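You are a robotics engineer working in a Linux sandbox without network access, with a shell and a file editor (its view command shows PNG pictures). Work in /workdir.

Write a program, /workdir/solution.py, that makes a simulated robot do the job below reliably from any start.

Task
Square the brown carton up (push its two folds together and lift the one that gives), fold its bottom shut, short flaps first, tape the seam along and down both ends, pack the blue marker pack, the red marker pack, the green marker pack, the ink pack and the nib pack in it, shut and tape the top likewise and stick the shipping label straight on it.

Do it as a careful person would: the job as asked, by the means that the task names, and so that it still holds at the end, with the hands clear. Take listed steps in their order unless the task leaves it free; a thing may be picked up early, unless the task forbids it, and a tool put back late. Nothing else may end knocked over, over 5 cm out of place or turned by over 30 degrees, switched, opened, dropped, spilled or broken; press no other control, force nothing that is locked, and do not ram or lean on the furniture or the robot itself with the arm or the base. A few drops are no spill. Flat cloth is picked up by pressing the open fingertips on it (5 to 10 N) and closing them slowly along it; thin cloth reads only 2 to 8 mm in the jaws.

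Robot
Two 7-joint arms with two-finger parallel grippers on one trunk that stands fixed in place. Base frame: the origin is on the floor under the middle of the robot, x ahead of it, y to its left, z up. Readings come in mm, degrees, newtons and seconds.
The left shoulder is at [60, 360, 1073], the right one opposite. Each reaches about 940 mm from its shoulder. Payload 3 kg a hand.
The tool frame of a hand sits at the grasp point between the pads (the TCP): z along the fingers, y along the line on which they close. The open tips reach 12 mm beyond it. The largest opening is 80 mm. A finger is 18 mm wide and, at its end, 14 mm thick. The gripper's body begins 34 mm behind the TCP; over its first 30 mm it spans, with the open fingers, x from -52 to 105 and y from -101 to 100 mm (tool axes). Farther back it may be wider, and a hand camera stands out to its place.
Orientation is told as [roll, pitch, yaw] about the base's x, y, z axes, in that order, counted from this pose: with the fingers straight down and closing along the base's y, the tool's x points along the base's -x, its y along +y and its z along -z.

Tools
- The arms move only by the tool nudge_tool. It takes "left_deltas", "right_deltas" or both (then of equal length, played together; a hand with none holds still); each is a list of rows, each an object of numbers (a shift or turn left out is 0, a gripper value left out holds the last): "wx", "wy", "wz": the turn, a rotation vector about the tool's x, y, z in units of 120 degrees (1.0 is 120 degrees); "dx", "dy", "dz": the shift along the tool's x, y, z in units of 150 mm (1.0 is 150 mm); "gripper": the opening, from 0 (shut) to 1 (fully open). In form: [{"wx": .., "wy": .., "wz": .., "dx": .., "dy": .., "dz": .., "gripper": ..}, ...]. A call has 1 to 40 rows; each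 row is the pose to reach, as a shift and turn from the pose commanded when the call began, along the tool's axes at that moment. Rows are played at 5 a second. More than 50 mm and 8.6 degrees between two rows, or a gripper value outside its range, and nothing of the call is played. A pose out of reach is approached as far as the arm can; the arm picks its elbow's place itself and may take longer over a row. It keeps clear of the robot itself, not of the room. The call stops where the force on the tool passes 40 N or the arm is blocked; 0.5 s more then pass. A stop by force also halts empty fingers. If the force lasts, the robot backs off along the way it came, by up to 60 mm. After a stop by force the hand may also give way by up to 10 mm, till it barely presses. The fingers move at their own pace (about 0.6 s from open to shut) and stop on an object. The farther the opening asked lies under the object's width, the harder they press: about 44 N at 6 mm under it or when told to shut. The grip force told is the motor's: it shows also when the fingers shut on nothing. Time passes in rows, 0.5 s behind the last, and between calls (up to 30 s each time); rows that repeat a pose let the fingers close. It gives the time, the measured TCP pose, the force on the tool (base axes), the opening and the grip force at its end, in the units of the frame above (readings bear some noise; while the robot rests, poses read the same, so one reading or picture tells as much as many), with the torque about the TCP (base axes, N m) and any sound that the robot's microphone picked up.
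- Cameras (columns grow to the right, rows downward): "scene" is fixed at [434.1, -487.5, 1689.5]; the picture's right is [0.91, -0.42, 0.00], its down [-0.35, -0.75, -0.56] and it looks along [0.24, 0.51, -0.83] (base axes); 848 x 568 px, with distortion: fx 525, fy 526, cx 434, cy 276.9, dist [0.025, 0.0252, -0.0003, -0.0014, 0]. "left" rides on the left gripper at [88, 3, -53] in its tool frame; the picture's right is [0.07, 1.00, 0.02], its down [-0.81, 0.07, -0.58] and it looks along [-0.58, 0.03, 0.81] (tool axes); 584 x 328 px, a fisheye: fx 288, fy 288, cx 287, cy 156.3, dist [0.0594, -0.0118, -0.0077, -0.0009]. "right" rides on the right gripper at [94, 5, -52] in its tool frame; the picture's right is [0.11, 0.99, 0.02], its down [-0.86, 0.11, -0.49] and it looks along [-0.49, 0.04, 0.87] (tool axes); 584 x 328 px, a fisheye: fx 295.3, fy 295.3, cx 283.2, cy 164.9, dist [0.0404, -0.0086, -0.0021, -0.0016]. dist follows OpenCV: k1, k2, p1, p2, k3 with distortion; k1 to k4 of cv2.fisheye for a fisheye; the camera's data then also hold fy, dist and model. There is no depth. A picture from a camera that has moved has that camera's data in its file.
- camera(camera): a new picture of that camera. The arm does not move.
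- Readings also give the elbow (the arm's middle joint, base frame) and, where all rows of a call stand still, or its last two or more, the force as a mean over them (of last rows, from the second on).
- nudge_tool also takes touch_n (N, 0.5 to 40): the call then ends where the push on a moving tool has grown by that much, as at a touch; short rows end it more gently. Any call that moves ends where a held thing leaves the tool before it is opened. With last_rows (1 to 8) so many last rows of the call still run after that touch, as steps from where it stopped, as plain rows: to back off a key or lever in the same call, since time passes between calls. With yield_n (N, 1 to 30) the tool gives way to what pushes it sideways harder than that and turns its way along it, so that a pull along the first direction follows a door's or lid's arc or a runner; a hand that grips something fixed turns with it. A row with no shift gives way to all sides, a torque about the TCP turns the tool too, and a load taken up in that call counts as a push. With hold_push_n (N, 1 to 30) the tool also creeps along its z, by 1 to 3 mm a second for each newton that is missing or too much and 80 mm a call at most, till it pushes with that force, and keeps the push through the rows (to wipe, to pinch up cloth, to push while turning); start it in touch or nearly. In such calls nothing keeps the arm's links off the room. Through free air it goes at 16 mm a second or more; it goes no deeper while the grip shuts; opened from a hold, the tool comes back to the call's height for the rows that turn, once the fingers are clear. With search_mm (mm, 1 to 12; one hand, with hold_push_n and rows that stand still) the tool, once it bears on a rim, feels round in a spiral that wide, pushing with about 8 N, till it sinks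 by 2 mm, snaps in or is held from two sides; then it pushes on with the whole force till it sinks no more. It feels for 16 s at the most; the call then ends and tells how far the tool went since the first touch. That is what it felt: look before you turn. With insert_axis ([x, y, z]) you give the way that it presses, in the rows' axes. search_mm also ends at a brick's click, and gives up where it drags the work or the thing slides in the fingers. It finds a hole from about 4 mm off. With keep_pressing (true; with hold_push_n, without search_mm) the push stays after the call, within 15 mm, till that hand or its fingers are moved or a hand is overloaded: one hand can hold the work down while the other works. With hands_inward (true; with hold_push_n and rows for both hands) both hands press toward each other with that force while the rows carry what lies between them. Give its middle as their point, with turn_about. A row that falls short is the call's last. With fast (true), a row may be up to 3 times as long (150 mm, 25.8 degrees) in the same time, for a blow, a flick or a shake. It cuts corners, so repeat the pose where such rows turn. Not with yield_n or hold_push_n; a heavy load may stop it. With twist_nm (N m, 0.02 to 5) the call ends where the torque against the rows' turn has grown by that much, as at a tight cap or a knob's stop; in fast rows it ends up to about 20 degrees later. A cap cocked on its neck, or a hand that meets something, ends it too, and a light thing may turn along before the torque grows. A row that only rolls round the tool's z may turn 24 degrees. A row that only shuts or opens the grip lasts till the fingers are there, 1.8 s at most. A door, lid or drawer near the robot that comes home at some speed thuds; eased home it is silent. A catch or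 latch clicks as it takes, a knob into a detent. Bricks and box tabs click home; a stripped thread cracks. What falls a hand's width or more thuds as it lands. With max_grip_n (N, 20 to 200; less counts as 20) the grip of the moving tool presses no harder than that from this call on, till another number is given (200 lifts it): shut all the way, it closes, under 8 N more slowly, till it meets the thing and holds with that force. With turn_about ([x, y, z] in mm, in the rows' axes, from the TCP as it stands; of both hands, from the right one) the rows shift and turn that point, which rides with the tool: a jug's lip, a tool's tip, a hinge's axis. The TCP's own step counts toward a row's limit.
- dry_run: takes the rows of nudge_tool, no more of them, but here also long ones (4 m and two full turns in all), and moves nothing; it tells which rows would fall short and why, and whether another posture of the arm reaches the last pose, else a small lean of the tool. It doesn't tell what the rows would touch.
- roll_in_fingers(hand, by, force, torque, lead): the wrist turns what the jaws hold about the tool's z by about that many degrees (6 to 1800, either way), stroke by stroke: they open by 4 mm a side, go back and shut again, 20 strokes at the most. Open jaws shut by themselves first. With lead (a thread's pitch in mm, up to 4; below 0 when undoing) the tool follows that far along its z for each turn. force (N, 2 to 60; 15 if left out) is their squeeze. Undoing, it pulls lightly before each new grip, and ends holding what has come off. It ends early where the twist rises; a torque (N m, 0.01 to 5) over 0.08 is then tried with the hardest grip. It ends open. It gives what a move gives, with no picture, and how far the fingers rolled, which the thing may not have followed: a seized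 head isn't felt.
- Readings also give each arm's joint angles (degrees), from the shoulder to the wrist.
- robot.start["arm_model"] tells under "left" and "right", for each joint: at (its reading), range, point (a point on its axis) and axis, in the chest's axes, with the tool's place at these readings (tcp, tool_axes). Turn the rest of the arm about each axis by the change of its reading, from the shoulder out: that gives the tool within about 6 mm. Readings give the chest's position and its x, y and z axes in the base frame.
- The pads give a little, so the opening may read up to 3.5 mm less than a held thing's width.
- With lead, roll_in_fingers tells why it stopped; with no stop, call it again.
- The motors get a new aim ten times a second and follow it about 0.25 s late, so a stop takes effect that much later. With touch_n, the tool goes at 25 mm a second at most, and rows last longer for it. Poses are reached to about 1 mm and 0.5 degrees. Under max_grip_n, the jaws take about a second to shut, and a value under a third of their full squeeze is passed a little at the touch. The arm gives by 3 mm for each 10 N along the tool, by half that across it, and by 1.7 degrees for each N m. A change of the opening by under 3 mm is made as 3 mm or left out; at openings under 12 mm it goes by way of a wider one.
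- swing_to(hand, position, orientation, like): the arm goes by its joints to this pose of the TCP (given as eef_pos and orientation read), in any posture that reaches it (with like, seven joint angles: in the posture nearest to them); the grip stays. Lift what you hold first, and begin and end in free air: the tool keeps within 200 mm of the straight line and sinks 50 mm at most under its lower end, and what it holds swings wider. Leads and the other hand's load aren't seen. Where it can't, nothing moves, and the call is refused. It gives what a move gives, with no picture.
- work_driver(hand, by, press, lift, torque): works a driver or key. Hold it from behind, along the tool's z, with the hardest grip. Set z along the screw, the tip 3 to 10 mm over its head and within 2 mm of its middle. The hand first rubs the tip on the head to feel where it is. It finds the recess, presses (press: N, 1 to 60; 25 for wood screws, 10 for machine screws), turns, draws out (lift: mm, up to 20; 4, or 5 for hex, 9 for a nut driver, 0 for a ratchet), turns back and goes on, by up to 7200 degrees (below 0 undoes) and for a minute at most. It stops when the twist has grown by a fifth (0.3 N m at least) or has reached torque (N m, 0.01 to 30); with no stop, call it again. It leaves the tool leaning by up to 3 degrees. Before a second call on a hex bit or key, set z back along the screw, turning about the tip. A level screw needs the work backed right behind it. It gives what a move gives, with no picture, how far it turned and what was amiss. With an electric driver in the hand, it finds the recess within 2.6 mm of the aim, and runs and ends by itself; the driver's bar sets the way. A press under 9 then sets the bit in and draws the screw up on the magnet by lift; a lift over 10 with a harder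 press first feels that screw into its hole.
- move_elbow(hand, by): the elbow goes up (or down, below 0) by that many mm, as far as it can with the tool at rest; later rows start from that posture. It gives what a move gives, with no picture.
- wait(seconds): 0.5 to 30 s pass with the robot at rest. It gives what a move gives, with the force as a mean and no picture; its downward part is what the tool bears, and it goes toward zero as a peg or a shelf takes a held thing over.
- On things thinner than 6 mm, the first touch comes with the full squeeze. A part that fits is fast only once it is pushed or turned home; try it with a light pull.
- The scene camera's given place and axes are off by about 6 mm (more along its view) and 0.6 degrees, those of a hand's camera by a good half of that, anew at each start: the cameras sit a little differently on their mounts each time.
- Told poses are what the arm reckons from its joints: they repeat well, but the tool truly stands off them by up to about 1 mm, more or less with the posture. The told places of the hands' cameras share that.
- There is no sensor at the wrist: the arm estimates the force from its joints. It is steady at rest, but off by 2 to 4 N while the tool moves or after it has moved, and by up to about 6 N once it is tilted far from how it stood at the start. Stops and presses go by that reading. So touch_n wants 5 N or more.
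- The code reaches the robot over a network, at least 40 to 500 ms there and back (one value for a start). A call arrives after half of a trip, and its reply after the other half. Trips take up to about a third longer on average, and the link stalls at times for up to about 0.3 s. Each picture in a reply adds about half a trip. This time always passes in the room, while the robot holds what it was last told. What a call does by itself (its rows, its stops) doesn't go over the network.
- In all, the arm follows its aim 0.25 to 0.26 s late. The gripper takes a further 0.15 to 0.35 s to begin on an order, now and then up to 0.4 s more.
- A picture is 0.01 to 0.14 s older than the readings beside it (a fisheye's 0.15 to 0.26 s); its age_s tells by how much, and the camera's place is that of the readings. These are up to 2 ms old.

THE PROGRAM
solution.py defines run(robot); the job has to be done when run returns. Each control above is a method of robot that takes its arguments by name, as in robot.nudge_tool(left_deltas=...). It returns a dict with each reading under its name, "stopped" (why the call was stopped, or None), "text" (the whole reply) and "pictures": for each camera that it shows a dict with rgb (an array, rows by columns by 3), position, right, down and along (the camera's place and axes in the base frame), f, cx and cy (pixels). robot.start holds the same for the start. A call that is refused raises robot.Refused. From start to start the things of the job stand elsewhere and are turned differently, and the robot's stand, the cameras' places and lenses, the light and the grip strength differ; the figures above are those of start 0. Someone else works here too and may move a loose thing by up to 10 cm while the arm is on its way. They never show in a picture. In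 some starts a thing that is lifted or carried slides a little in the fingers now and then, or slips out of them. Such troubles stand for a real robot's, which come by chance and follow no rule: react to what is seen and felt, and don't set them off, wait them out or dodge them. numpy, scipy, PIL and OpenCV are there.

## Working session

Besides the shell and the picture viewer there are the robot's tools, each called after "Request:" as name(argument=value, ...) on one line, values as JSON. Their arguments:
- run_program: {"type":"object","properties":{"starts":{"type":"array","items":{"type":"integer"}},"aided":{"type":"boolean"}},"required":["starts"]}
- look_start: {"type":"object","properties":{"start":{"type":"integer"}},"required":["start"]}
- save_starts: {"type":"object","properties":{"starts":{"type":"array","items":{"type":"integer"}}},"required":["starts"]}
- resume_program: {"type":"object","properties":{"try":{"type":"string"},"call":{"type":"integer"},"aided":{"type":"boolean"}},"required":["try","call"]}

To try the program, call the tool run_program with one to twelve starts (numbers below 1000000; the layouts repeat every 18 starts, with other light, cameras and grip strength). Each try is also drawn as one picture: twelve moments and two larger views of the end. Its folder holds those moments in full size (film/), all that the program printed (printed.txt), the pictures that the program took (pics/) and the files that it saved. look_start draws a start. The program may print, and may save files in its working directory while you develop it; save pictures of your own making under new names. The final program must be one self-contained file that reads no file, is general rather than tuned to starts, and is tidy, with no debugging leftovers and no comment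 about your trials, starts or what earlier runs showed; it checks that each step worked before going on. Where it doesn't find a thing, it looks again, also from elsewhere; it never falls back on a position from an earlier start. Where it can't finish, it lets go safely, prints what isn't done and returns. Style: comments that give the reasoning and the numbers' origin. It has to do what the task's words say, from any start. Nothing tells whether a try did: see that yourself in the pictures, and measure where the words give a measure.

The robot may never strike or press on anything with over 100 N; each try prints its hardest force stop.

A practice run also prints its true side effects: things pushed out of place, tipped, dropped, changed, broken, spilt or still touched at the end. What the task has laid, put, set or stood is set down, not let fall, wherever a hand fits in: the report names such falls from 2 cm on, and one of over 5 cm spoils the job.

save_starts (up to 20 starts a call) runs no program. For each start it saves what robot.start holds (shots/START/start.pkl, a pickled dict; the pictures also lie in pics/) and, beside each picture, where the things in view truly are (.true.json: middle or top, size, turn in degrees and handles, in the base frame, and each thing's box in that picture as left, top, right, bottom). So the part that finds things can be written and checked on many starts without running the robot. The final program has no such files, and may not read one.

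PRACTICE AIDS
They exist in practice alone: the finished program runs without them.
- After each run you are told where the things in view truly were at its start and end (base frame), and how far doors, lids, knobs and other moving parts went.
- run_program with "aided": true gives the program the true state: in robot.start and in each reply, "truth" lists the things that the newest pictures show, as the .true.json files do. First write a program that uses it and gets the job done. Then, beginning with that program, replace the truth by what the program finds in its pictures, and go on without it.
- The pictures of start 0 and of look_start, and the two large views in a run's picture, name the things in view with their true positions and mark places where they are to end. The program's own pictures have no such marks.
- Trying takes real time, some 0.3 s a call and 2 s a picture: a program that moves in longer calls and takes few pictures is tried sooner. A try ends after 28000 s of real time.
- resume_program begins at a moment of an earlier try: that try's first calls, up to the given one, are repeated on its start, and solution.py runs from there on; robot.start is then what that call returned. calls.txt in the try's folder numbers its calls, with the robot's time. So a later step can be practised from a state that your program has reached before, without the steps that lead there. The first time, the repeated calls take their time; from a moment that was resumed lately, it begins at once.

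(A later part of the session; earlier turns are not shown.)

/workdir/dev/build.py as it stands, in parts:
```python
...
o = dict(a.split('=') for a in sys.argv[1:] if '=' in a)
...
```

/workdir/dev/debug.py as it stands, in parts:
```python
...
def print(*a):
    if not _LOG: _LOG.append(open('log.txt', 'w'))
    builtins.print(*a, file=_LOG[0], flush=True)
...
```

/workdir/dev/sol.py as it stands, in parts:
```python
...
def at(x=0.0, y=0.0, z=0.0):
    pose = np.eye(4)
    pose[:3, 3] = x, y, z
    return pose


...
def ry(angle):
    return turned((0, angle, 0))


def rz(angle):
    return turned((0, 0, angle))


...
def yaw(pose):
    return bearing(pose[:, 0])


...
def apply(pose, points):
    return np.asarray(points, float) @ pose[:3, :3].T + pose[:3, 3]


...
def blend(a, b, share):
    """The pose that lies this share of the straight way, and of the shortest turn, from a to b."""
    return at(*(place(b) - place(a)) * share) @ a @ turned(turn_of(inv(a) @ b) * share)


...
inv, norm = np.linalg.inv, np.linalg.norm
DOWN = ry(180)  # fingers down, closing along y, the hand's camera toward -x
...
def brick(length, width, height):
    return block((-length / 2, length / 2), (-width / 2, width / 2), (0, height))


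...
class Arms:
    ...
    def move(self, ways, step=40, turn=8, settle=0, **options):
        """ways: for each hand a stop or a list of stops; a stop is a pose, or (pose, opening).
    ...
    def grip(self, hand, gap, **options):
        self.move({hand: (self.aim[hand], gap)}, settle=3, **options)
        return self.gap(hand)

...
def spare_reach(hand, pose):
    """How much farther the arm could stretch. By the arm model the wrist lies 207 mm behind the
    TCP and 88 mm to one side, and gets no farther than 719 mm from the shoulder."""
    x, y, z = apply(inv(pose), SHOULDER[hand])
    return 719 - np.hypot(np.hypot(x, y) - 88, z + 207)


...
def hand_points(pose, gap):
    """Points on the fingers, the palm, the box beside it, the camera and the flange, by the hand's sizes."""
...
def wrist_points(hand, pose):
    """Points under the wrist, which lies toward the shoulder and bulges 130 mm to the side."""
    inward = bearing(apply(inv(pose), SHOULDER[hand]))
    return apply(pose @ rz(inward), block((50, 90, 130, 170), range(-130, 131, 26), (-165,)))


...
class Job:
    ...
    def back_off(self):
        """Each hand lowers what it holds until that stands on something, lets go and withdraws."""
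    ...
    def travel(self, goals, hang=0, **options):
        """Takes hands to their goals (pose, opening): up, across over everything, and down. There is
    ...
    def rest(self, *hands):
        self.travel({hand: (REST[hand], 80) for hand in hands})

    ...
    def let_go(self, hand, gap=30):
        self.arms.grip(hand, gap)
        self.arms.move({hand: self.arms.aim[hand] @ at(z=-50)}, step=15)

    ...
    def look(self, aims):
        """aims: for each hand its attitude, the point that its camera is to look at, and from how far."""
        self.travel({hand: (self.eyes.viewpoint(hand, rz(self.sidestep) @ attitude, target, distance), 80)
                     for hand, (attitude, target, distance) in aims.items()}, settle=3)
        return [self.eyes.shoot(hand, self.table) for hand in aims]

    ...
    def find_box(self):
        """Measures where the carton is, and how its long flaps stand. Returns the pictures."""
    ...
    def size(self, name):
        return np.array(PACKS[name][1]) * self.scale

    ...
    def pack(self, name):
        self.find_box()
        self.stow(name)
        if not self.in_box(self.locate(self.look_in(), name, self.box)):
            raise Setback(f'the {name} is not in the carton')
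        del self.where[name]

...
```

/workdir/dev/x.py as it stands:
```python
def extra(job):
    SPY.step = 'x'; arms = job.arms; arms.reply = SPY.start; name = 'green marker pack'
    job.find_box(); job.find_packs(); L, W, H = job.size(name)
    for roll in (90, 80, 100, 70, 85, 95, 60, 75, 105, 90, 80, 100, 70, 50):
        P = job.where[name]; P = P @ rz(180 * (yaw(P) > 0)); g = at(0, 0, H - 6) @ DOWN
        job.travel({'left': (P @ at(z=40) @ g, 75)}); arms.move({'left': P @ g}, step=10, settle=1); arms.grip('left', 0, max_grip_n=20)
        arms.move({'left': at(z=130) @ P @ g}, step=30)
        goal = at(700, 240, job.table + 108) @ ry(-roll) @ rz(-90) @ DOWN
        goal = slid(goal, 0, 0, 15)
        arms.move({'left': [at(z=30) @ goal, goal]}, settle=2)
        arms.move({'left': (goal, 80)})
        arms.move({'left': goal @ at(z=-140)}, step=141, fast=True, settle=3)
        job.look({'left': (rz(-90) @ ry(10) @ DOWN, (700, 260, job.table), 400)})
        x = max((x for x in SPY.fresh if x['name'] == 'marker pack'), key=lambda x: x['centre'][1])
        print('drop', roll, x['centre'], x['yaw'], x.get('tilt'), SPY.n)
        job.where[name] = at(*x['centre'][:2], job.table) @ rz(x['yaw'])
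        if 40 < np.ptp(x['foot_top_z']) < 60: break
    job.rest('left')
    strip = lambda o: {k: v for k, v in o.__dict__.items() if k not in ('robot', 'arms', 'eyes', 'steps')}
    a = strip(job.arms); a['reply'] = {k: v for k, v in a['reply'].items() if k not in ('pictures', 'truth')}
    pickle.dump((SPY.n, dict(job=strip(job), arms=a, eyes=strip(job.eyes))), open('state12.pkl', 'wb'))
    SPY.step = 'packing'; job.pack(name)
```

Request:
resume_program(try="130_start257", call=497, aided=true)

```text
start 257: the program ran to its end; ended at 959 s after 24 calls; force stops 0; side effects: order pack was dropped, not set down; marker pack was let fall 3 cm into its place; marker pack was let fall 3 cm into its place; marker pack was let fall 11 cm into its place; picture: runs/135_start257/film.png
truly, at the start (base frame, mm): brown carton middle [690.0, 107.0, 749.0], turned -98.0 degrees; marker pack middle [828.0, 333.0, 757.0], turned -93.0 degrees; brown carton inside top [645.0, 113.0, 825.0], turned -98.0 degrees; marker pack middle [618.0, 335.0, 757.0], turned -88.0 degrees; marker pack middle [745.0, 371.0, 757.0], turned -100.0 degrees; ink pack middle [923.0, 249.0, 766.0], turned -83.0 degrees; nib pack middle [921.0, 399.0, 766.0], turned -67.0 degrees; shipping label middle [695.0, -436.0, 822.0], turned -65.0 degrees; brown carton back bottom flap middle [581.0, -29.0, 758.0], turned to 0.0 degrees (shut 90.0, open 0.0); brown carton right bottom flap middle [579.0, -64.0, 751.0], turned to -0.0 degrees (shut 90.0, open 0.0); brown carton left bottom flap middle [611.0, 154.0, 755.0], turned to 0.0 degrees (shut 90.0, open 0.0); brown carton back wall middle [668.0, -41.0, 758.0], turned to 178.0 degrees (shut 90.0, open 0.0); brown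 carton front bottom flap middle [602.0, 120.0, 749.0], turned to 0.0 degrees (shut 90.0, open 0.0); brown carton left wall middle [695.0, 142.0, 755.0], turned to 2.0 degrees (shut 90.0, open 0.0); brown carton back top flap middle [756.0, -54.0, 758.0], turned to 0.0 degrees (shut 90.0, open 0.0); red tape gun middle [749.0, -257.0, 776.0], turned -29.0 degrees
truly, at the end (base frame, mm): brown carton middle [578.0, -11.0, 800.0], turned 95.0 degrees; marker pack middle [690.0, -10.0, 765.0], turned 82.0 degrees; marker pack middle [619.0, 6.0, 765.0], turned 83.0 degrees; marker pack middle [693.0, 277.0, 757.0], turned -103.0 degrees; ink pack middle [923.0, 249.0, 766.0], turned -83.0 degrees; nib pack middle [921.0, 399.0, 766.0], turned -67.0 degrees; shipping label middle [695.0, -436.0, 822.0], turned -65.0 degrees; brown carton right top flap middle [644.0, 108.0, 884.0], turned to 0.3 degrees (shut 90.0, open 0.0); brown carton right wall middle [644.0, 108.0, 799.0], turned to 89.9 degrees (shut 90.0, open 0.0); brown carton right bottom flap middle [648.0, 70.0, 752.0], turned to 89.7 degrees (shut 90.0, open 0.0); brown carton back top flap middle [762.0, 7.0, 873.0], turned to -52.6 degrees (shut 90.0, open 0.0); brown carton back wall middle [731.0, 4.0, 799.0], turned to 90.1 degrees (shut 90.0, open 0.0); brown carton front top flap middle [548.0, -13.0, 874.0], turned to -52.3 degrees (shut 90.0, open 0.0); brown carton left top flap middle [666.0, -115.0, 884.0], turned to -0.4 degrees (shut 90.0, open 0.0); brown carton left wall middle [665.0, -115.0, 799.0], turned to 89.9 degrees (shut 90.0, open 0.0); label feeder middle [718.0, -425.0, 784.0], turned -65.0 degrees
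truly, parts that move: brown carton back bottom flap turns from 90 (shut) to 0 (open) degrees: 0 at the start, 0 to 90 on the way, 90 at the end; brown carton right bottom flap turns from 90 (shut) to 0 (open) degrees: -0 at the start, -0 to 89.7 on the way, 89.7 at the end; brown carton left bottom flap turns from 90 (shut) to 0 (open) degrees: 0 at the start, 0 to 0 on the way, 0 at the end; brown carton back wall turns from 90 (shut) to 0 (open) degrees: 178 at the start, 90.1 to 178 on the way, 90.1 at the end; brown carton front bottom flap turns from 90 (shut) to 0 (open) degrees: 0 at the start, 0 to 89.9 on the way, 89.9 at the end; brown carton left wall turns from 90 (shut) to 0 (open) degrees: 2 at the start, 2 to 89.9 on the way, 89.9 at the end; brown carton back top flap turns from 90 (shut) to 0 (open) degrees: 0 at the start, -52.6 to 0 on the way, -52.6 at the end; brown carton right top flap turns from 90 (shut) to 0 (open) degrees: 0.3 at the start, 0.3 to 0.3 on the way, 0.3 at the end
```

```bash
cd /workdir/dev; cat ../runs/135_start257/log.txt | cut -c1-250; tail -8 ../runs/135_start257/trace.txt | cut -c1-130; tail -1 ../runs/135_start257/trace.txt | rev | cut -c1-300 | rev; head -5 ../runs/130_start257/calls.txt; head -3 ../runs/135_start257/calls.txt; cat ../runs/134_start257/printed.txt
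```

```text
== end call=497 t=0 real=0 lab[436,3,74,-70,0,74,76] c=[578,-11,800],95,90 ft=-52 rw=90
  box: [656,-3,-84] moved [1,1,1] [-53,-55] m0.8 err [-0.6,1.0,1.5,0.7] bt=-53 ft=-52 lw rb rw  m[11,34,18,-14,0,28] m[-12,-35,18,-13,0,28]
  green marker pack: [695,280,78] m0.98 find err [1.0,0.6,0.5,0.2]
  ink pack: [925,251,96] m0.98 find err [1.6,2.0,0.5,-1.2]
  nib pack: [920,401,114] m0.94 find err [-1.0,2.2,0.5,1.3]
  green marker pack: [695,279,78] m0.98 find err [0.9,0.3,0.5,0.2]
  ink pack: [924,251,96] m0.98 find err [1.5,1.9,0.5,-0.5]
  nib pack: [920,401,113] m0.94 find err [-0.8,1.9,0.5,0.4]
  NOTE 521 [] stopped in row 4 (left hand): the held thing left the tool; the commanded pose is now the measured one
FAILED 521 Setback('the arm stopped (stopped in row 4 (left hand): the held thing left the tool; the commanded pose is now the measured one)') 
514 travel:892<look:924 L[714,363,264] swing e[-0.1,0.2,-0.0] F[1,0,2] t2.7 q[4,27,-4,88,-2,74,-19] c=[578,-11,800],95,90 bt=-53 b
515 travel:897<look:924 L[714,363,264] e[-0.1,0.2,-0.1] F[1,0,2] g79.4 T[-0.1,-0.2,-0.2] q[4,27,-4,88,-2,74,-19] c=[578,-11,800],9
516 look:926<look_twice:936 cam left
517 travel:892 L[695,279,252] swing e[-0.2,-0.2,0.2] F[1,1,2] t3.3 q[3,20,5,103,-2,58,-93] c=[578,-11,800],95,90 bb=90 bt=-53 bw=9
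518 travel:897 L[695,279,55] e[0.8,0.1,-0.5] F[-2,1,3] g74.5 T[0.0,-0.2,-0.1] q[5,38,2,106,-3,36,-93] c=[578,-11,800],95,90 bb=90 
519  L[695,279,15] e[0.0,0.4,-0.2] F[-2,1,3] g74.5 T[-0.1,-0.4,-0.0] q[5,43,2,104,-3,33,-92] c=[578,-11,800],95,90 bb=90 bt=-53 bw
520  L[695,279,15] e[-0.3,0.5,0.5] F[-2,-1,2] g48.3 T[0.3,-0.3,-0.2] q[5,43,2,105,-3,32,-92] c=[578,-11,800],95,90 bb=90 bt=-53 bw
521  L[695,279,145] e[0.3,-0.0,-30.3] F[0,0,2] g39.4 T[0.1,-0.2,-0.0] q[5,31,2,107,-1,42,-94] c=[578,-11,800],95,90 bb=90 bt=-53 b
1 2.1 s swing_to
2 3.7 s swing_to
3 6.1 s nudge_tool
4 6.2 s camera
5 6.3 s camera
1 2.1 s swing_to
2 3.7 s swing_to
3 6.1 s nudge_toolbash: rev: command not found
bash: rev: command not found
```

```bash
cd /workdir/dev; python3 - <<'E'
s=open('x.py').read()
a=s.index("        job.travel({'left': (P @ at(z=40)"); b=s.index("        job.look(")
body=''.join('    '+l+'\n' for l in s[a:b].splitlines())
s=s[:a]+"        try:\n"+body+"        except Setback as e: print(e)\n"+s[b:]
open('x.py','w').write(s)
E
python3 build.py from=130.257:12 last=12 x=x.py
```

```text
resume 130_start257 call 497
```

Request:
resume_program(try="130_start257", call=497, aided=true)

```text
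start 257: the program ran to its end; ended at 1018 s after 50 calls; force stops 2, the hardest at 222 N; side effects: order pack is still touched; order pack was dropped, not set down; marker pack was let fall 3 cm into its place; marker pack was let fall 3 cm into its place; marker pack was let fall 11 cm into its place; picture: runs/136_start257/film.png
truly, at the start (base frame, mm): brown carton middle [690.0, 107.0, 749.0], turned -98.0 degrees; marker pack middle [828.0, 333.0, 757.0], turned -93.0 degrees; brown carton inside top [645.0, 113.0, 825.0], turned -98.0 degrees; marker pack middle [618.0, 335.0, 757.0], turned -88.0 degrees; marker pack middle [745.0, 371.0, 757.0], turned -100.0 degrees; ink pack middle [923.0, 249.0, 766.0], turned -83.0 degrees; nib pack middle [921.0, 399.0, 766.0], turned -67.0 degrees; shipping label middle [695.0, -436.0, 822.0], turned -65.0 degrees; brown carton back bottom flap middle [581.0, -29.0, 758.0], turned to 0.0 degrees (shut 90.0, open 0.0); brown carton right bottom flap middle [579.0, -64.0, 751.0], turned to -0.0 degrees (shut 90.0, open 0.0); brown carton left bottom flap middle [611.0, 154.0, 755.0], turned to 0.0 degrees (shut 90.0, open 0.0); brown carton back wall middle [668.0, -41.0, 758.0], turned to 178.0 degrees (shut 90.0, open 0.0); brown carton front bottom flap middle [602.0, 120.0, 749.0], turned to 0.0 degrees (shut 90.0, open 0.0); brown carton left wall middle [695.0, 142.0, 755.0], turned to 2.0 degrees (shut 90.0, open 0.0); brown carton back top flap middle [756.0, -54.0, 758.0], turned to 0.0 degrees (shut 90.0, open 0.0); red tape gun middle [749.0, -257.0, 776.0], turned -29.0 degrees
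truly, at the end (base frame, mm): brown carton middle [578.0, -11.0, 800.0], turned 95.0 degrees; marker pack middle [690.0, -10.0, 765.0], turned 82.0 degrees; marker pack middle [619.0, 6.0, 765.0], turned 83.0 degrees; marker pack middle [703.0, 239.0, 868.0], turned -76.0 degrees; ink pack middle [923.0, 249.0, 766.0], turned -83.0 degrees; nib pack middle [921.0, 399.0, 766.0], turned -67.0 degrees; shipping label middle [695.0, -436.0, 822.0], turned -65.0 degrees; brown carton right top flap middle [644.0, 108.0, 884.0], turned to 0.3 degrees (shut 90.0, open 0.0); brown carton right wall middle [644.0, 108.0, 799.0], turned to 89.9 degrees (shut 90.0, open 0.0); brown carton right bottom flap middle [648.0, 70.0, 752.0], turned to 89.7 degrees (shut 90.0, open 0.0); brown carton back top flap middle [762.0, 7.0, 873.0], turned to -52.6 degrees (shut 90.0, open 0.0); brown carton back wall middle [731.0, 4.0, 799.0], turned to 90.1 degrees (shut 90.0, open 0.0); brown carton front top flap middle [548.0, -13.0, 874.0], turned to -52.3 degrees (shut 90.0, open 0.0); brown carton left bottom flap middle [662.0, -77.0, 752.0], turned to 89.7 degrees (shut 90.0, open 0.0); brown carton left top flap middle [666.0, -115.0, 884.0], turned to -0.4 degrees (shut 90.0, open 0.0); brown carton left wall middle [665.0, -115.0, 799.0], turned to 89.9 degrees (shut 90.0, open 0.0)
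truly, parts that move: brown carton back bottom flap turns from 90 (shut) to 0 (open) degrees: 0 at the start, 0 to 90 on the way, 90 at the end; brown carton right bottom flap turns from 90 (shut) to 0 (open) degrees: -0 at the start, -0 to 89.7 on the way, 89.7 at the end; brown carton left bottom flap turns from 90 (shut) to 0 (open) degrees: 0 at the start, 0 to 89.7 on the way, 89.7 at the end; brown carton back wall turns from 90 (shut) to 0 (open) degrees: 178 at the start, 90.1 to 178 on the way, 90.1 at the end; brown carton front bottom flap turns from 90 (shut) to 0 (open) degrees: 0 at the start, 0 to 89.9 on the way, 89.9 at the end; brown carton left wall turns from 90 (shut) to 0 (open) degrees: 2 at the start, 2 to 89.9 on the way, 89.9 at the end; brown carton back top flap turns from 90 (shut) to 0 (open) degrees: 0 at the start, -52.6 to 0 on the way, -52.6 at the end; brown carton right top flap turns from 90 (shut) to 0 (open) degrees: 0.3 at the start, 0.3 to 0.3 on the way, 0.3 at the end
```

```bash
cd /workdir/dev; tail -n +9 ../runs/136_start257/log.txt | cut -c1-200; tail -22 ../runs/136_start257/trace.txt | sed 's/ c=.*!!/ !!/; s/ c=.*//' | cut -c1-200
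```

```text
drop 90 [614.0, 210.0, 757.0] -68.0 0 528
drop 80 [671.0, 234.0, 757.0] -74.0 0 540
  NOTE 546 [] stopped in row 16 (left hand): the force on the tool passed its limit at 222 N (the readings are from after the stop); the commanded pose is now the m
the arm stopped (stopped in row 16 (left hand): the force on the tool passed its limit at 222 N (the readings are from after the stop); the commanded pose is now the measured one)
  NOTE 547 ['travel:886', 'look:924'] stopped in row 1 (left hand): the force on the tool passed its limit at 80 N (the readings are from after the stop); the commanded pose is now the mea
FAILED 547 Setback('the arm stopped (stopped in row 1 (left hand): the force on the tool passed its limit at 80 N (the readings are from after the stop); the commanded pose is now the measured one)') 
526 travel:892<look:924 L[730,355,300] swing e[0.0,-0.1,0.2] F[0,0,0] t4.2 q[5,23,-2,91,-10,67,-83]
527 travel:897<look:924 L[730,355,300] e[0.0,-0.2,0.2] F[0,0,0] g79.9 T[-0.1,-0.2,-0.0] q[5,23,-2,91,-10,67,-83]
528 look:926 cam left
529 travel:892 L[614,210,252] swing e[-0.2,-0.4,0.5] F[0,0,2] t2.0 q[12,9,3,118,0,53,-53]
530 travel:897 L[614,210,55] e[0.4,0.3,0.6] F[0,0,3] g75.1 T[0.2,-0.2,0.1] q[15,30,0,121,0,29,-53]
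531  L[614,210,15] e[0.0,-0.3,0.2] F[-1,0,3] g75.1 T[0.1,-0.4,-0.2] q[15,35,0,120,0,25,-53]
532  L[614,210,15] e[0.0,-0.4,-0.3] F[-1,0,3] g48.3 T[0.1,-0.3,-0.1] q[15,35,0,120,0,25,-53]
533  L[614,210,145] e[-0.5,0.5,0.1] F[0,0,2] g48.3 T[0.2,0.0,-0.3] q[14,19,1,122,0,39,-53]
534  L[700,240,108] e[0.0,-0.0,0.2] F[0,-1,4] g48.3 T[0.1,-0.0,-0.2] q[84,99,-67,126,23,-30,-8]
535  L[700,240,108] e[0.0,0.2,-0.0] F[0,0,3] g79.9 T[0.1,-0.0,-0.2] q[84,99,-67,126,23,-30,-8]
536  L[567,204,132] e[-0.0,0.3,0.6] F[0,1,2] g79.9 T[0.1,-0.0,-0.6] q[106,88,-59,147,38,-30,-19]
537 travel:886<look:924 L[567,204,333] e[0.1,-0.0,0.0] F[-1,1,2] g79.9 T[0.1,-0.0,-0.4] q[116,64,-88,156,20,-25,-37]
538 travel:892<look:924 L[730,355,300] swing e[-0.2,-0.3,0.5] F[0,0,0] t5.0 q[6,23,-3,91,-9,67,-84]
539 travel:897<look:924 L[730,355,300] e[-0.3,-0.4,0.3] F[0,0,0] g79.9 T[0.1,-0.1,-0.2] q[6,23,-3,91,-9,67,-84]
540 look:926 cam left
541 travel:892 L[671,234,252] swing e[0.1,-0.4,0.3] F[1,0,2] t1.7 q[11,17,1,107,0,56,-62]
542 travel:897 L[671,234,55] e[0.0,-0.0,0.2] F[0,0,2] g75.1 T[0.1,-0.3,-0.0] q[10,36,1,110,-2,34,-61]
543  L[671,234,15] e[0.1,-0.0,-0.2] F[-1,0,4] g75.1 T[0.1,-0.2,-0.1] q[10,41,1,108,-2,30,-61]
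544  L[671,234,15] e[0.3,-0.0,0.1] F[-1,0,3] g48.3 T[-0.0,-0.2,-0.1] q[10,41,1,108,-2,30,-61]
545  L[671,234,145] e[-0.4,0.3,-0.9] F[1,0,1] g48.3 T[0.1,-0.3,0.1] q[9,26,2,111,-2,44,-61]
546  L[700,240,108] e[-0.3,-2.0,12.2] F[-1,-2,1] g48.3 T[-0.0,0.1,-0.3] q[40,42,-18,122,-137,79,88] !! stopped in row 16 (left hand): the force on the tool passed its limit at 222 N (the readings are 
547 travel:886<look:924 L[700,238,354] e[-0.2,1.5,-233.9] F[1,0,3] g48.3 T[-0.1,-0.1,-0.2] q[40,42,-19,122,-137,79,88] !! stopped in row 1 (left hand): the force on the tool passed its limit at 80 N (
```

View /workdir/runs/136_start257/film.png

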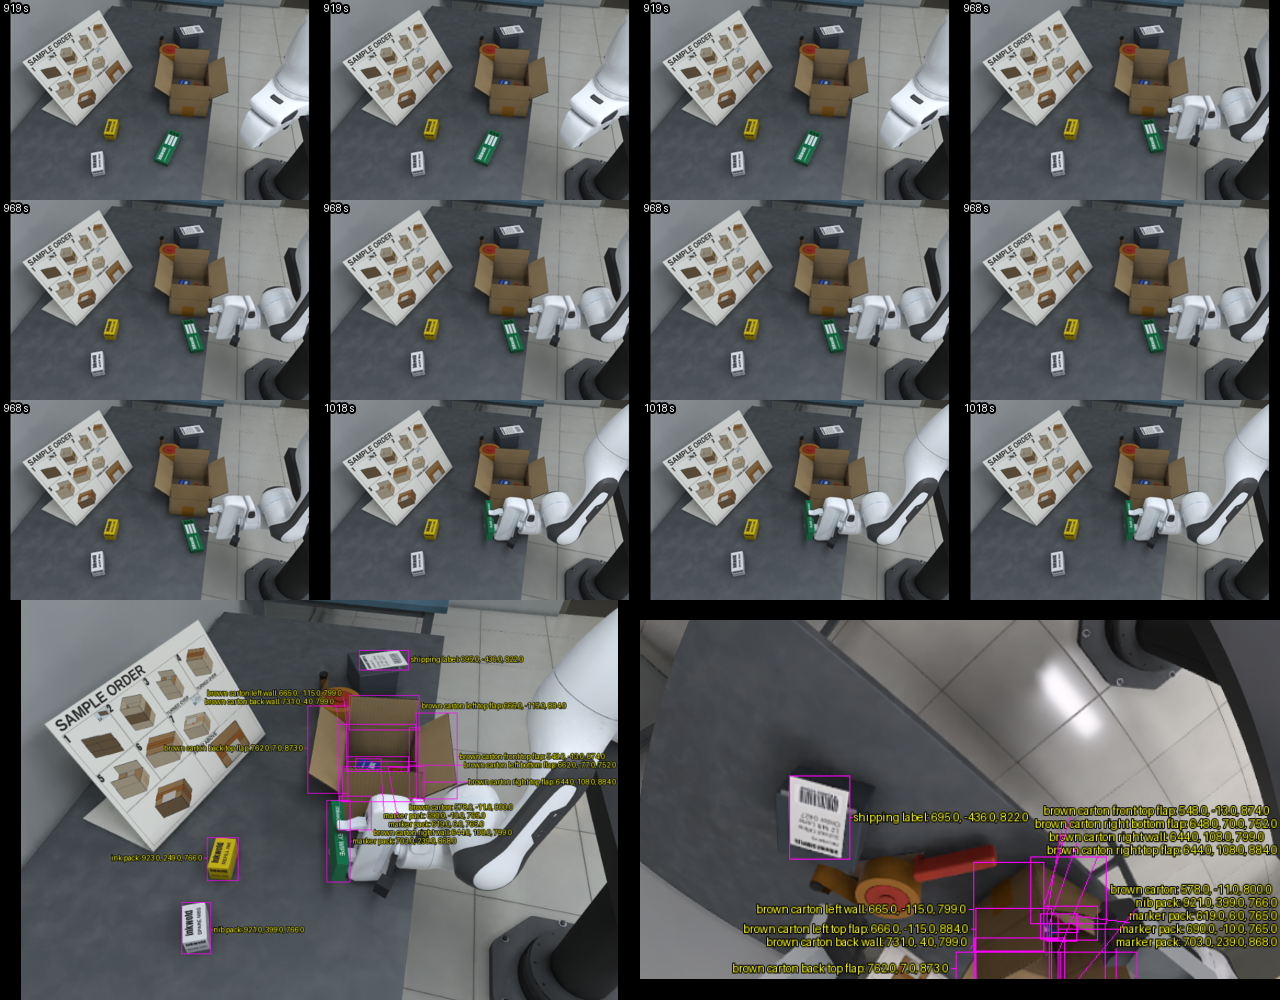

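```bash
cd /workdir/dev; cat > x.py <<'E'

def extra(job):
    SPY.step = 'x'; arms = job.arms; arms.reply = SPY.start; name = 'green marker pack'
    job.find_box(); L, W, H = job.size(name)
    def see():
        job.look({'left': (rz(-90) @ ry(10) @ DOWN, (700, 300, job.table), 450)})
        x = max((x for x in SPY.fresh if x['name'] == 'marker pack'), key=lambda x: x['centre'][1])
        print('see', x['centre'], x['yaw'], x.get('tilt'), x['foot_top_z'], SPY.n); return x
    def carry(g, e, gap):
        way = [at(z=30) @ g, at(z=50) @ blend(g, e, .5), at(z=30) @ e]
        low = min(np.vstack([hand_points(p, 80), wrist_points('left', p)])[:, 2].min() for p in [g, e] + way) - job.table
        print('low', low); assert low > 2
        job.travel({'left': (g @ at(z=-50), gap)}); arms.move({'left': g}, step=5, settle=1, touch_n=10); arms.grip('left', 0, max_grip_n=20)
        arms.move({'left': way}, step=15, turn=6); arms.move({'left': e}, step=5, settle=2, touch_n=10); job.let_go('left', gap)
    for _ in range(3):
        x = see(); h = np.ptp(x['foot_top_z'])
        if 40 < h < 60: break
        try:
            P = at(*x['centre'][:2], job.table) @ rz(x['yaw']); P = P @ rz(180 * (yaw(P) < 0))
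            g = at(L / 2 - 15, 0, 18) @ ry(45) @ DOWN; S = at(680, 340, job.table + L / 2 + .5) @ rz(90) @ ry(-90) @ at(z=-H / 2)
            carry(P @ g, S @ g, 75)
            g2 = at(680 - 8, 340, job.table + L - 18) @ rz(0) @ ry(-45) @ DOWN
            e2 = at(660, 380, job.table + W / 2 + 8.5) @ rz(75) @ ry(45) @ DOWN
            carry(g2, e2, 50)
        except Setback as e: print(e); job.back_off()
    job.rest('left')
    strip = lambda o: {k: v for k, v in o.__dict__.items() if k not in ('robot', 'arms', 'eyes', 'steps')}
    a = strip(job.arms); a['reply'] = {k: v for k, v in a['reply'].items() if k not in ('pictures', 'truth')}
    pickle.dump((SPY.n, dict(job=strip(job), arms=a, eyes=strip(job.eyes))), open('state12.pkl', 'wb'))
    SPY.step = 'packing'; job.pack(name)
E
python3 - <<'E'
from sol import *
L,W,H=146,51,21
P=at(695,279)@rz(78); g=at(L/2-15,0,18)@ry(45)@DOWN; S=at(680,340,L/2+.5)@rz(90)@ry(-90)@at(z=-H/2)
g2=at(672,340,L-18)@ry(-45)@DOWN; e2=at(660,380,W/2+8.5)@rz(75)@ry(45)@DOWN
for a,b,Q in ((P@g,S@g,P),(g2,e2,S)):
  for p in (a,at(z=50)@blend(a,b,.5),b):
    c=apply(p@inv(a)@Q,brick(L,W,H)); p=at(z=746)@p
    print(np.round([hand_points(p,80)[:,2].min()-746,wrist_points('left',p)[:,2].min()-746,spare_reach('left',p)]),c.min(0).round(),c.max(0).round())
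E
python3 build.py from=130.257:12 last=12 x=x.py
```

```text
[  3.  66. 100.] [655. 202.   0.] [735. 356.  21.]
[110. 291. 164.] [654. 238.  18.] [721. 360. 139.]
[ 88. 168. 160.] [654. 329.   0.] [705. 350. 146.]
[ 84. 118. 299.] [655. 330.   1.] [706. 350. 147.]
[105. 234. 233.] [592. 273.  19.] [703. 388. 158.]
[ 19.  89. 131.] [617. 254.   0.] [675. 401.  51.]
resume 130_start257 call 497
```

Request:
resume_program(try="130_start257", call=497, aided=true)

```text
start 257: the program ran to its end; ended at 1088 s after 88 calls; force stops 0; side effects: marker pack was let fall 3 cm into its place; marker pack was let fall 3 cm into its place; picture: runs/137_start257/film.png
truly, at the start (base frame, mm): brown carton middle [690.0, 107.0, 749.0], turned -98.0 degrees; marker pack middle [828.0, 333.0, 757.0], turned -93.0 degrees; brown carton inside top [645.0, 113.0, 825.0], turned -98.0 degrees; marker pack middle [618.0, 335.0, 757.0], turned -88.0 degrees; marker pack middle [745.0, 371.0, 757.0], turned -100.0 degrees; ink pack middle [923.0, 249.0, 766.0], turned -83.0 degrees; nib pack middle [921.0, 399.0, 766.0], turned -67.0 degrees; shipping label middle [695.0, -436.0, 822.0], turned -65.0 degrees; brown carton back bottom flap middle [581.0, -29.0, 758.0], turned to 0.0 degrees (shut 90.0, open 0.0); brown carton right bottom flap middle [579.0, -64.0, 751.0], turned to -0.0 degrees (shut 90.0, open 0.0); brown carton left bottom flap middle [611.0, 154.0, 755.0], turned to 0.0 degrees (shut 90.0, open 0.0); brown carton back wall middle [668.0, -41.0, 758.0], turned to 178.0 degrees (shut 90.0, open 0.0); brown carton front bottom flap middle [602.0, 120.0, 749.0], turned to 0.0 degrees (shut 90.0, open 0.0); brown carton left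 wall middle [695.0, 142.0, 755.0], turned to 2.0 degrees (shut 90.0, open 0.0); brown carton back top flap middle [756.0, -54.0, 758.0], turned to 0.0 degrees (shut 90.0, open 0.0); red tape gun middle [749.0, -257.0, 776.0], turned -29.0 degrees
truly, at the end (base frame, mm): brown carton middle [580.0, -13.0, 800.0], turned 96.0 degrees; marker pack middle [692.0, -10.0, 765.0], turned 83.0 degrees; brown carton inside top [656.0, -4.0, 755.0], turned 96.0 degrees; marker pack middle [621.0, 5.0, 765.0], turned 84.0 degrees; marker pack middle [688.0, 1.0, 786.0], turned -95.0 degrees; ink pack middle [923.0, 249.0, 766.0], turned -83.0 degrees; nib pack middle [921.0, 399.0, 766.0], turned -67.0 degrees; shipping label middle [695.0, -436.0, 822.0], turned -65.0 degrees; brown carton right top flap middle [644.0, 107.0, 884.0], turned to 0.3 degrees (shut 90.0, open 0.0); brown carton back top flap middle [763.0, 8.0, 873.0], turned to -52.8 degrees (shut 90.0, open 0.0); brown carton front top flap middle [550.0, -16.0, 874.0], turned to -52.2 degrees (shut 90.0, open 0.0); brown carton left top flap middle [669.0, -116.0, 884.0], turned to -0.4 degrees (shut 90.0, open 0.0); brown carton back wall middle [733.0, 4.0, 799.0], turned to 90.1 degrees (shut 90.0, open 0.0); brown carton right wall middle [644.0, 107.0, 799.0], turned to 89.9 degrees (shut 90.0, open 0.0); brown carton left wall middle [669.0, -115.0, 799.0], turned to 89.9 degrees (shut 90.0, open 0.0); brown carton right bottom flap middle [648.0, 69.0, 752.0], turned to 89.7 degrees (shut 90.0, open 0.0)
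truly, parts that move: brown carton back bottom flap turns from 90 (shut) to 0 (open) degrees: 0 at the start, 0 to 90 on the way, 89.9 at the end; brown carton right bottom flap turns from 90 (shut) to 0 (open) degrees: -0 at the start, -0 to 89.7 on the way, 89.7 at the end; brown carton left bottom flap turns from 90 (shut) to 0 (open) degrees: 0 at the start, 0 to 89.7 on the way, 89.7 at the end; brown carton back wall turns from 90 (shut) to 0 (open) degrees: 178 at the start, 90.1 to 178 on the way, 90.1 at the end; brown carton front bottom flap turns from 90 (shut) to 0 (open) degrees: 0 at the start, 0 to 89.9 on the way, 89.9 at the end; brown carton left wall turns from 90 (shut) to 0 (open) degrees: 2 at the start, 2 to 89.9 on the way, 89.9 at the end; brown carton back top flap turns from 90 (shut) to 0 (open) degrees: 0 at the start, -77.3 to 0 on the way, -52.8 at the end; brown carton right top flap turns from 90 (shut) to 0 (open) degrees: 0.3 at the start, 0.3 to 0.3 on the way, 0.3 at the end
```

```bash
cd /workdir/dev; tail -n +3 ../runs/137_start257/log.txt | grep -v "ink\|nib" | cut -c1-150; grep -E "^[0-9]+ shift_pack|pick.*shift" ../runs/137_start257/trace.txt | sed 's/ T\[.*//' 
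```

```text
see [694.0, 279.0, 757.0] -102.0 0 [747.0, 768.0] 505
low 3.1507575950824958
low 18.560757595082464
see [646.0, 328.0, 772.0] -105.0 90 [747.0, 796.0] 526
  box: [655,-3,-84] moved [0,-1,0] [-53,-55] m0.8 err [-0.7,0.8,1.5,0.6] bt=-53 ft=-52 lw rb rw  m[11,34,18,-14,0,28] m[-12,-35,18,-13,0,28]
  green marker pack: [637,331,75] m0.97 find err [-9.1,2.9,25.4,-0.3]
  green marker pack: [637,332,75] m0.98 find err [-9.1,3.6,25.4,-0.1]
  green marker pack: [638,333,75] m0.99 confirm err [-8.3,5.1,25.4,-0.0]
  green marker pack: [652,327,75] m0.99 find err [0.3,0.5,0.5,-0.2]
  green marker pack: [653,328,75] m0.99 confirm err [1.2,0.7,0.5,-0.3]
  green marker pack: [692,0,85] m1.0 pack err [0.0,10.1,-6.5,1.6]
551 pick:1652<shift_pack:1686 L[647,329,89] e[0.1,0.1,-0.2] F[0,-1,2] g56.2
552 pick:1653<shift_pack:1686 L[647,329,54] e[-0.0,0.1,-0.0] F[1,-1,2] g33.2
553 pick:1654<shift_pack:1686 L[647,329,54] e[-0.1,0.1,-0.0] F[1,-1,2] g20.0
554 pick:1656<shift_pack:1686 L[647,329,114] e[-0.6,-0.2,0.4] F[1,0,1] g20.0
555 shift_pack:1687<free_pack:1706 L[681,320,114] e[0.0,0.1,0.1] F[0,0,0] g20.0
556 shift_pack:1688<free_pack:1706 L[681,320,54] e[0.1,0.3,-0.1] F[1,0,4] g20.0
557 shift_pack:1689<free_pack:1706 L[681,320,54] e[0.0,0.3,-0.1] F[1,-1,3] g31.9
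558 shift_pack:1690<free_pack:1706 L[647,329,54] e[0.3,-0.0,0.2] F[1,0,2] g31.9
```

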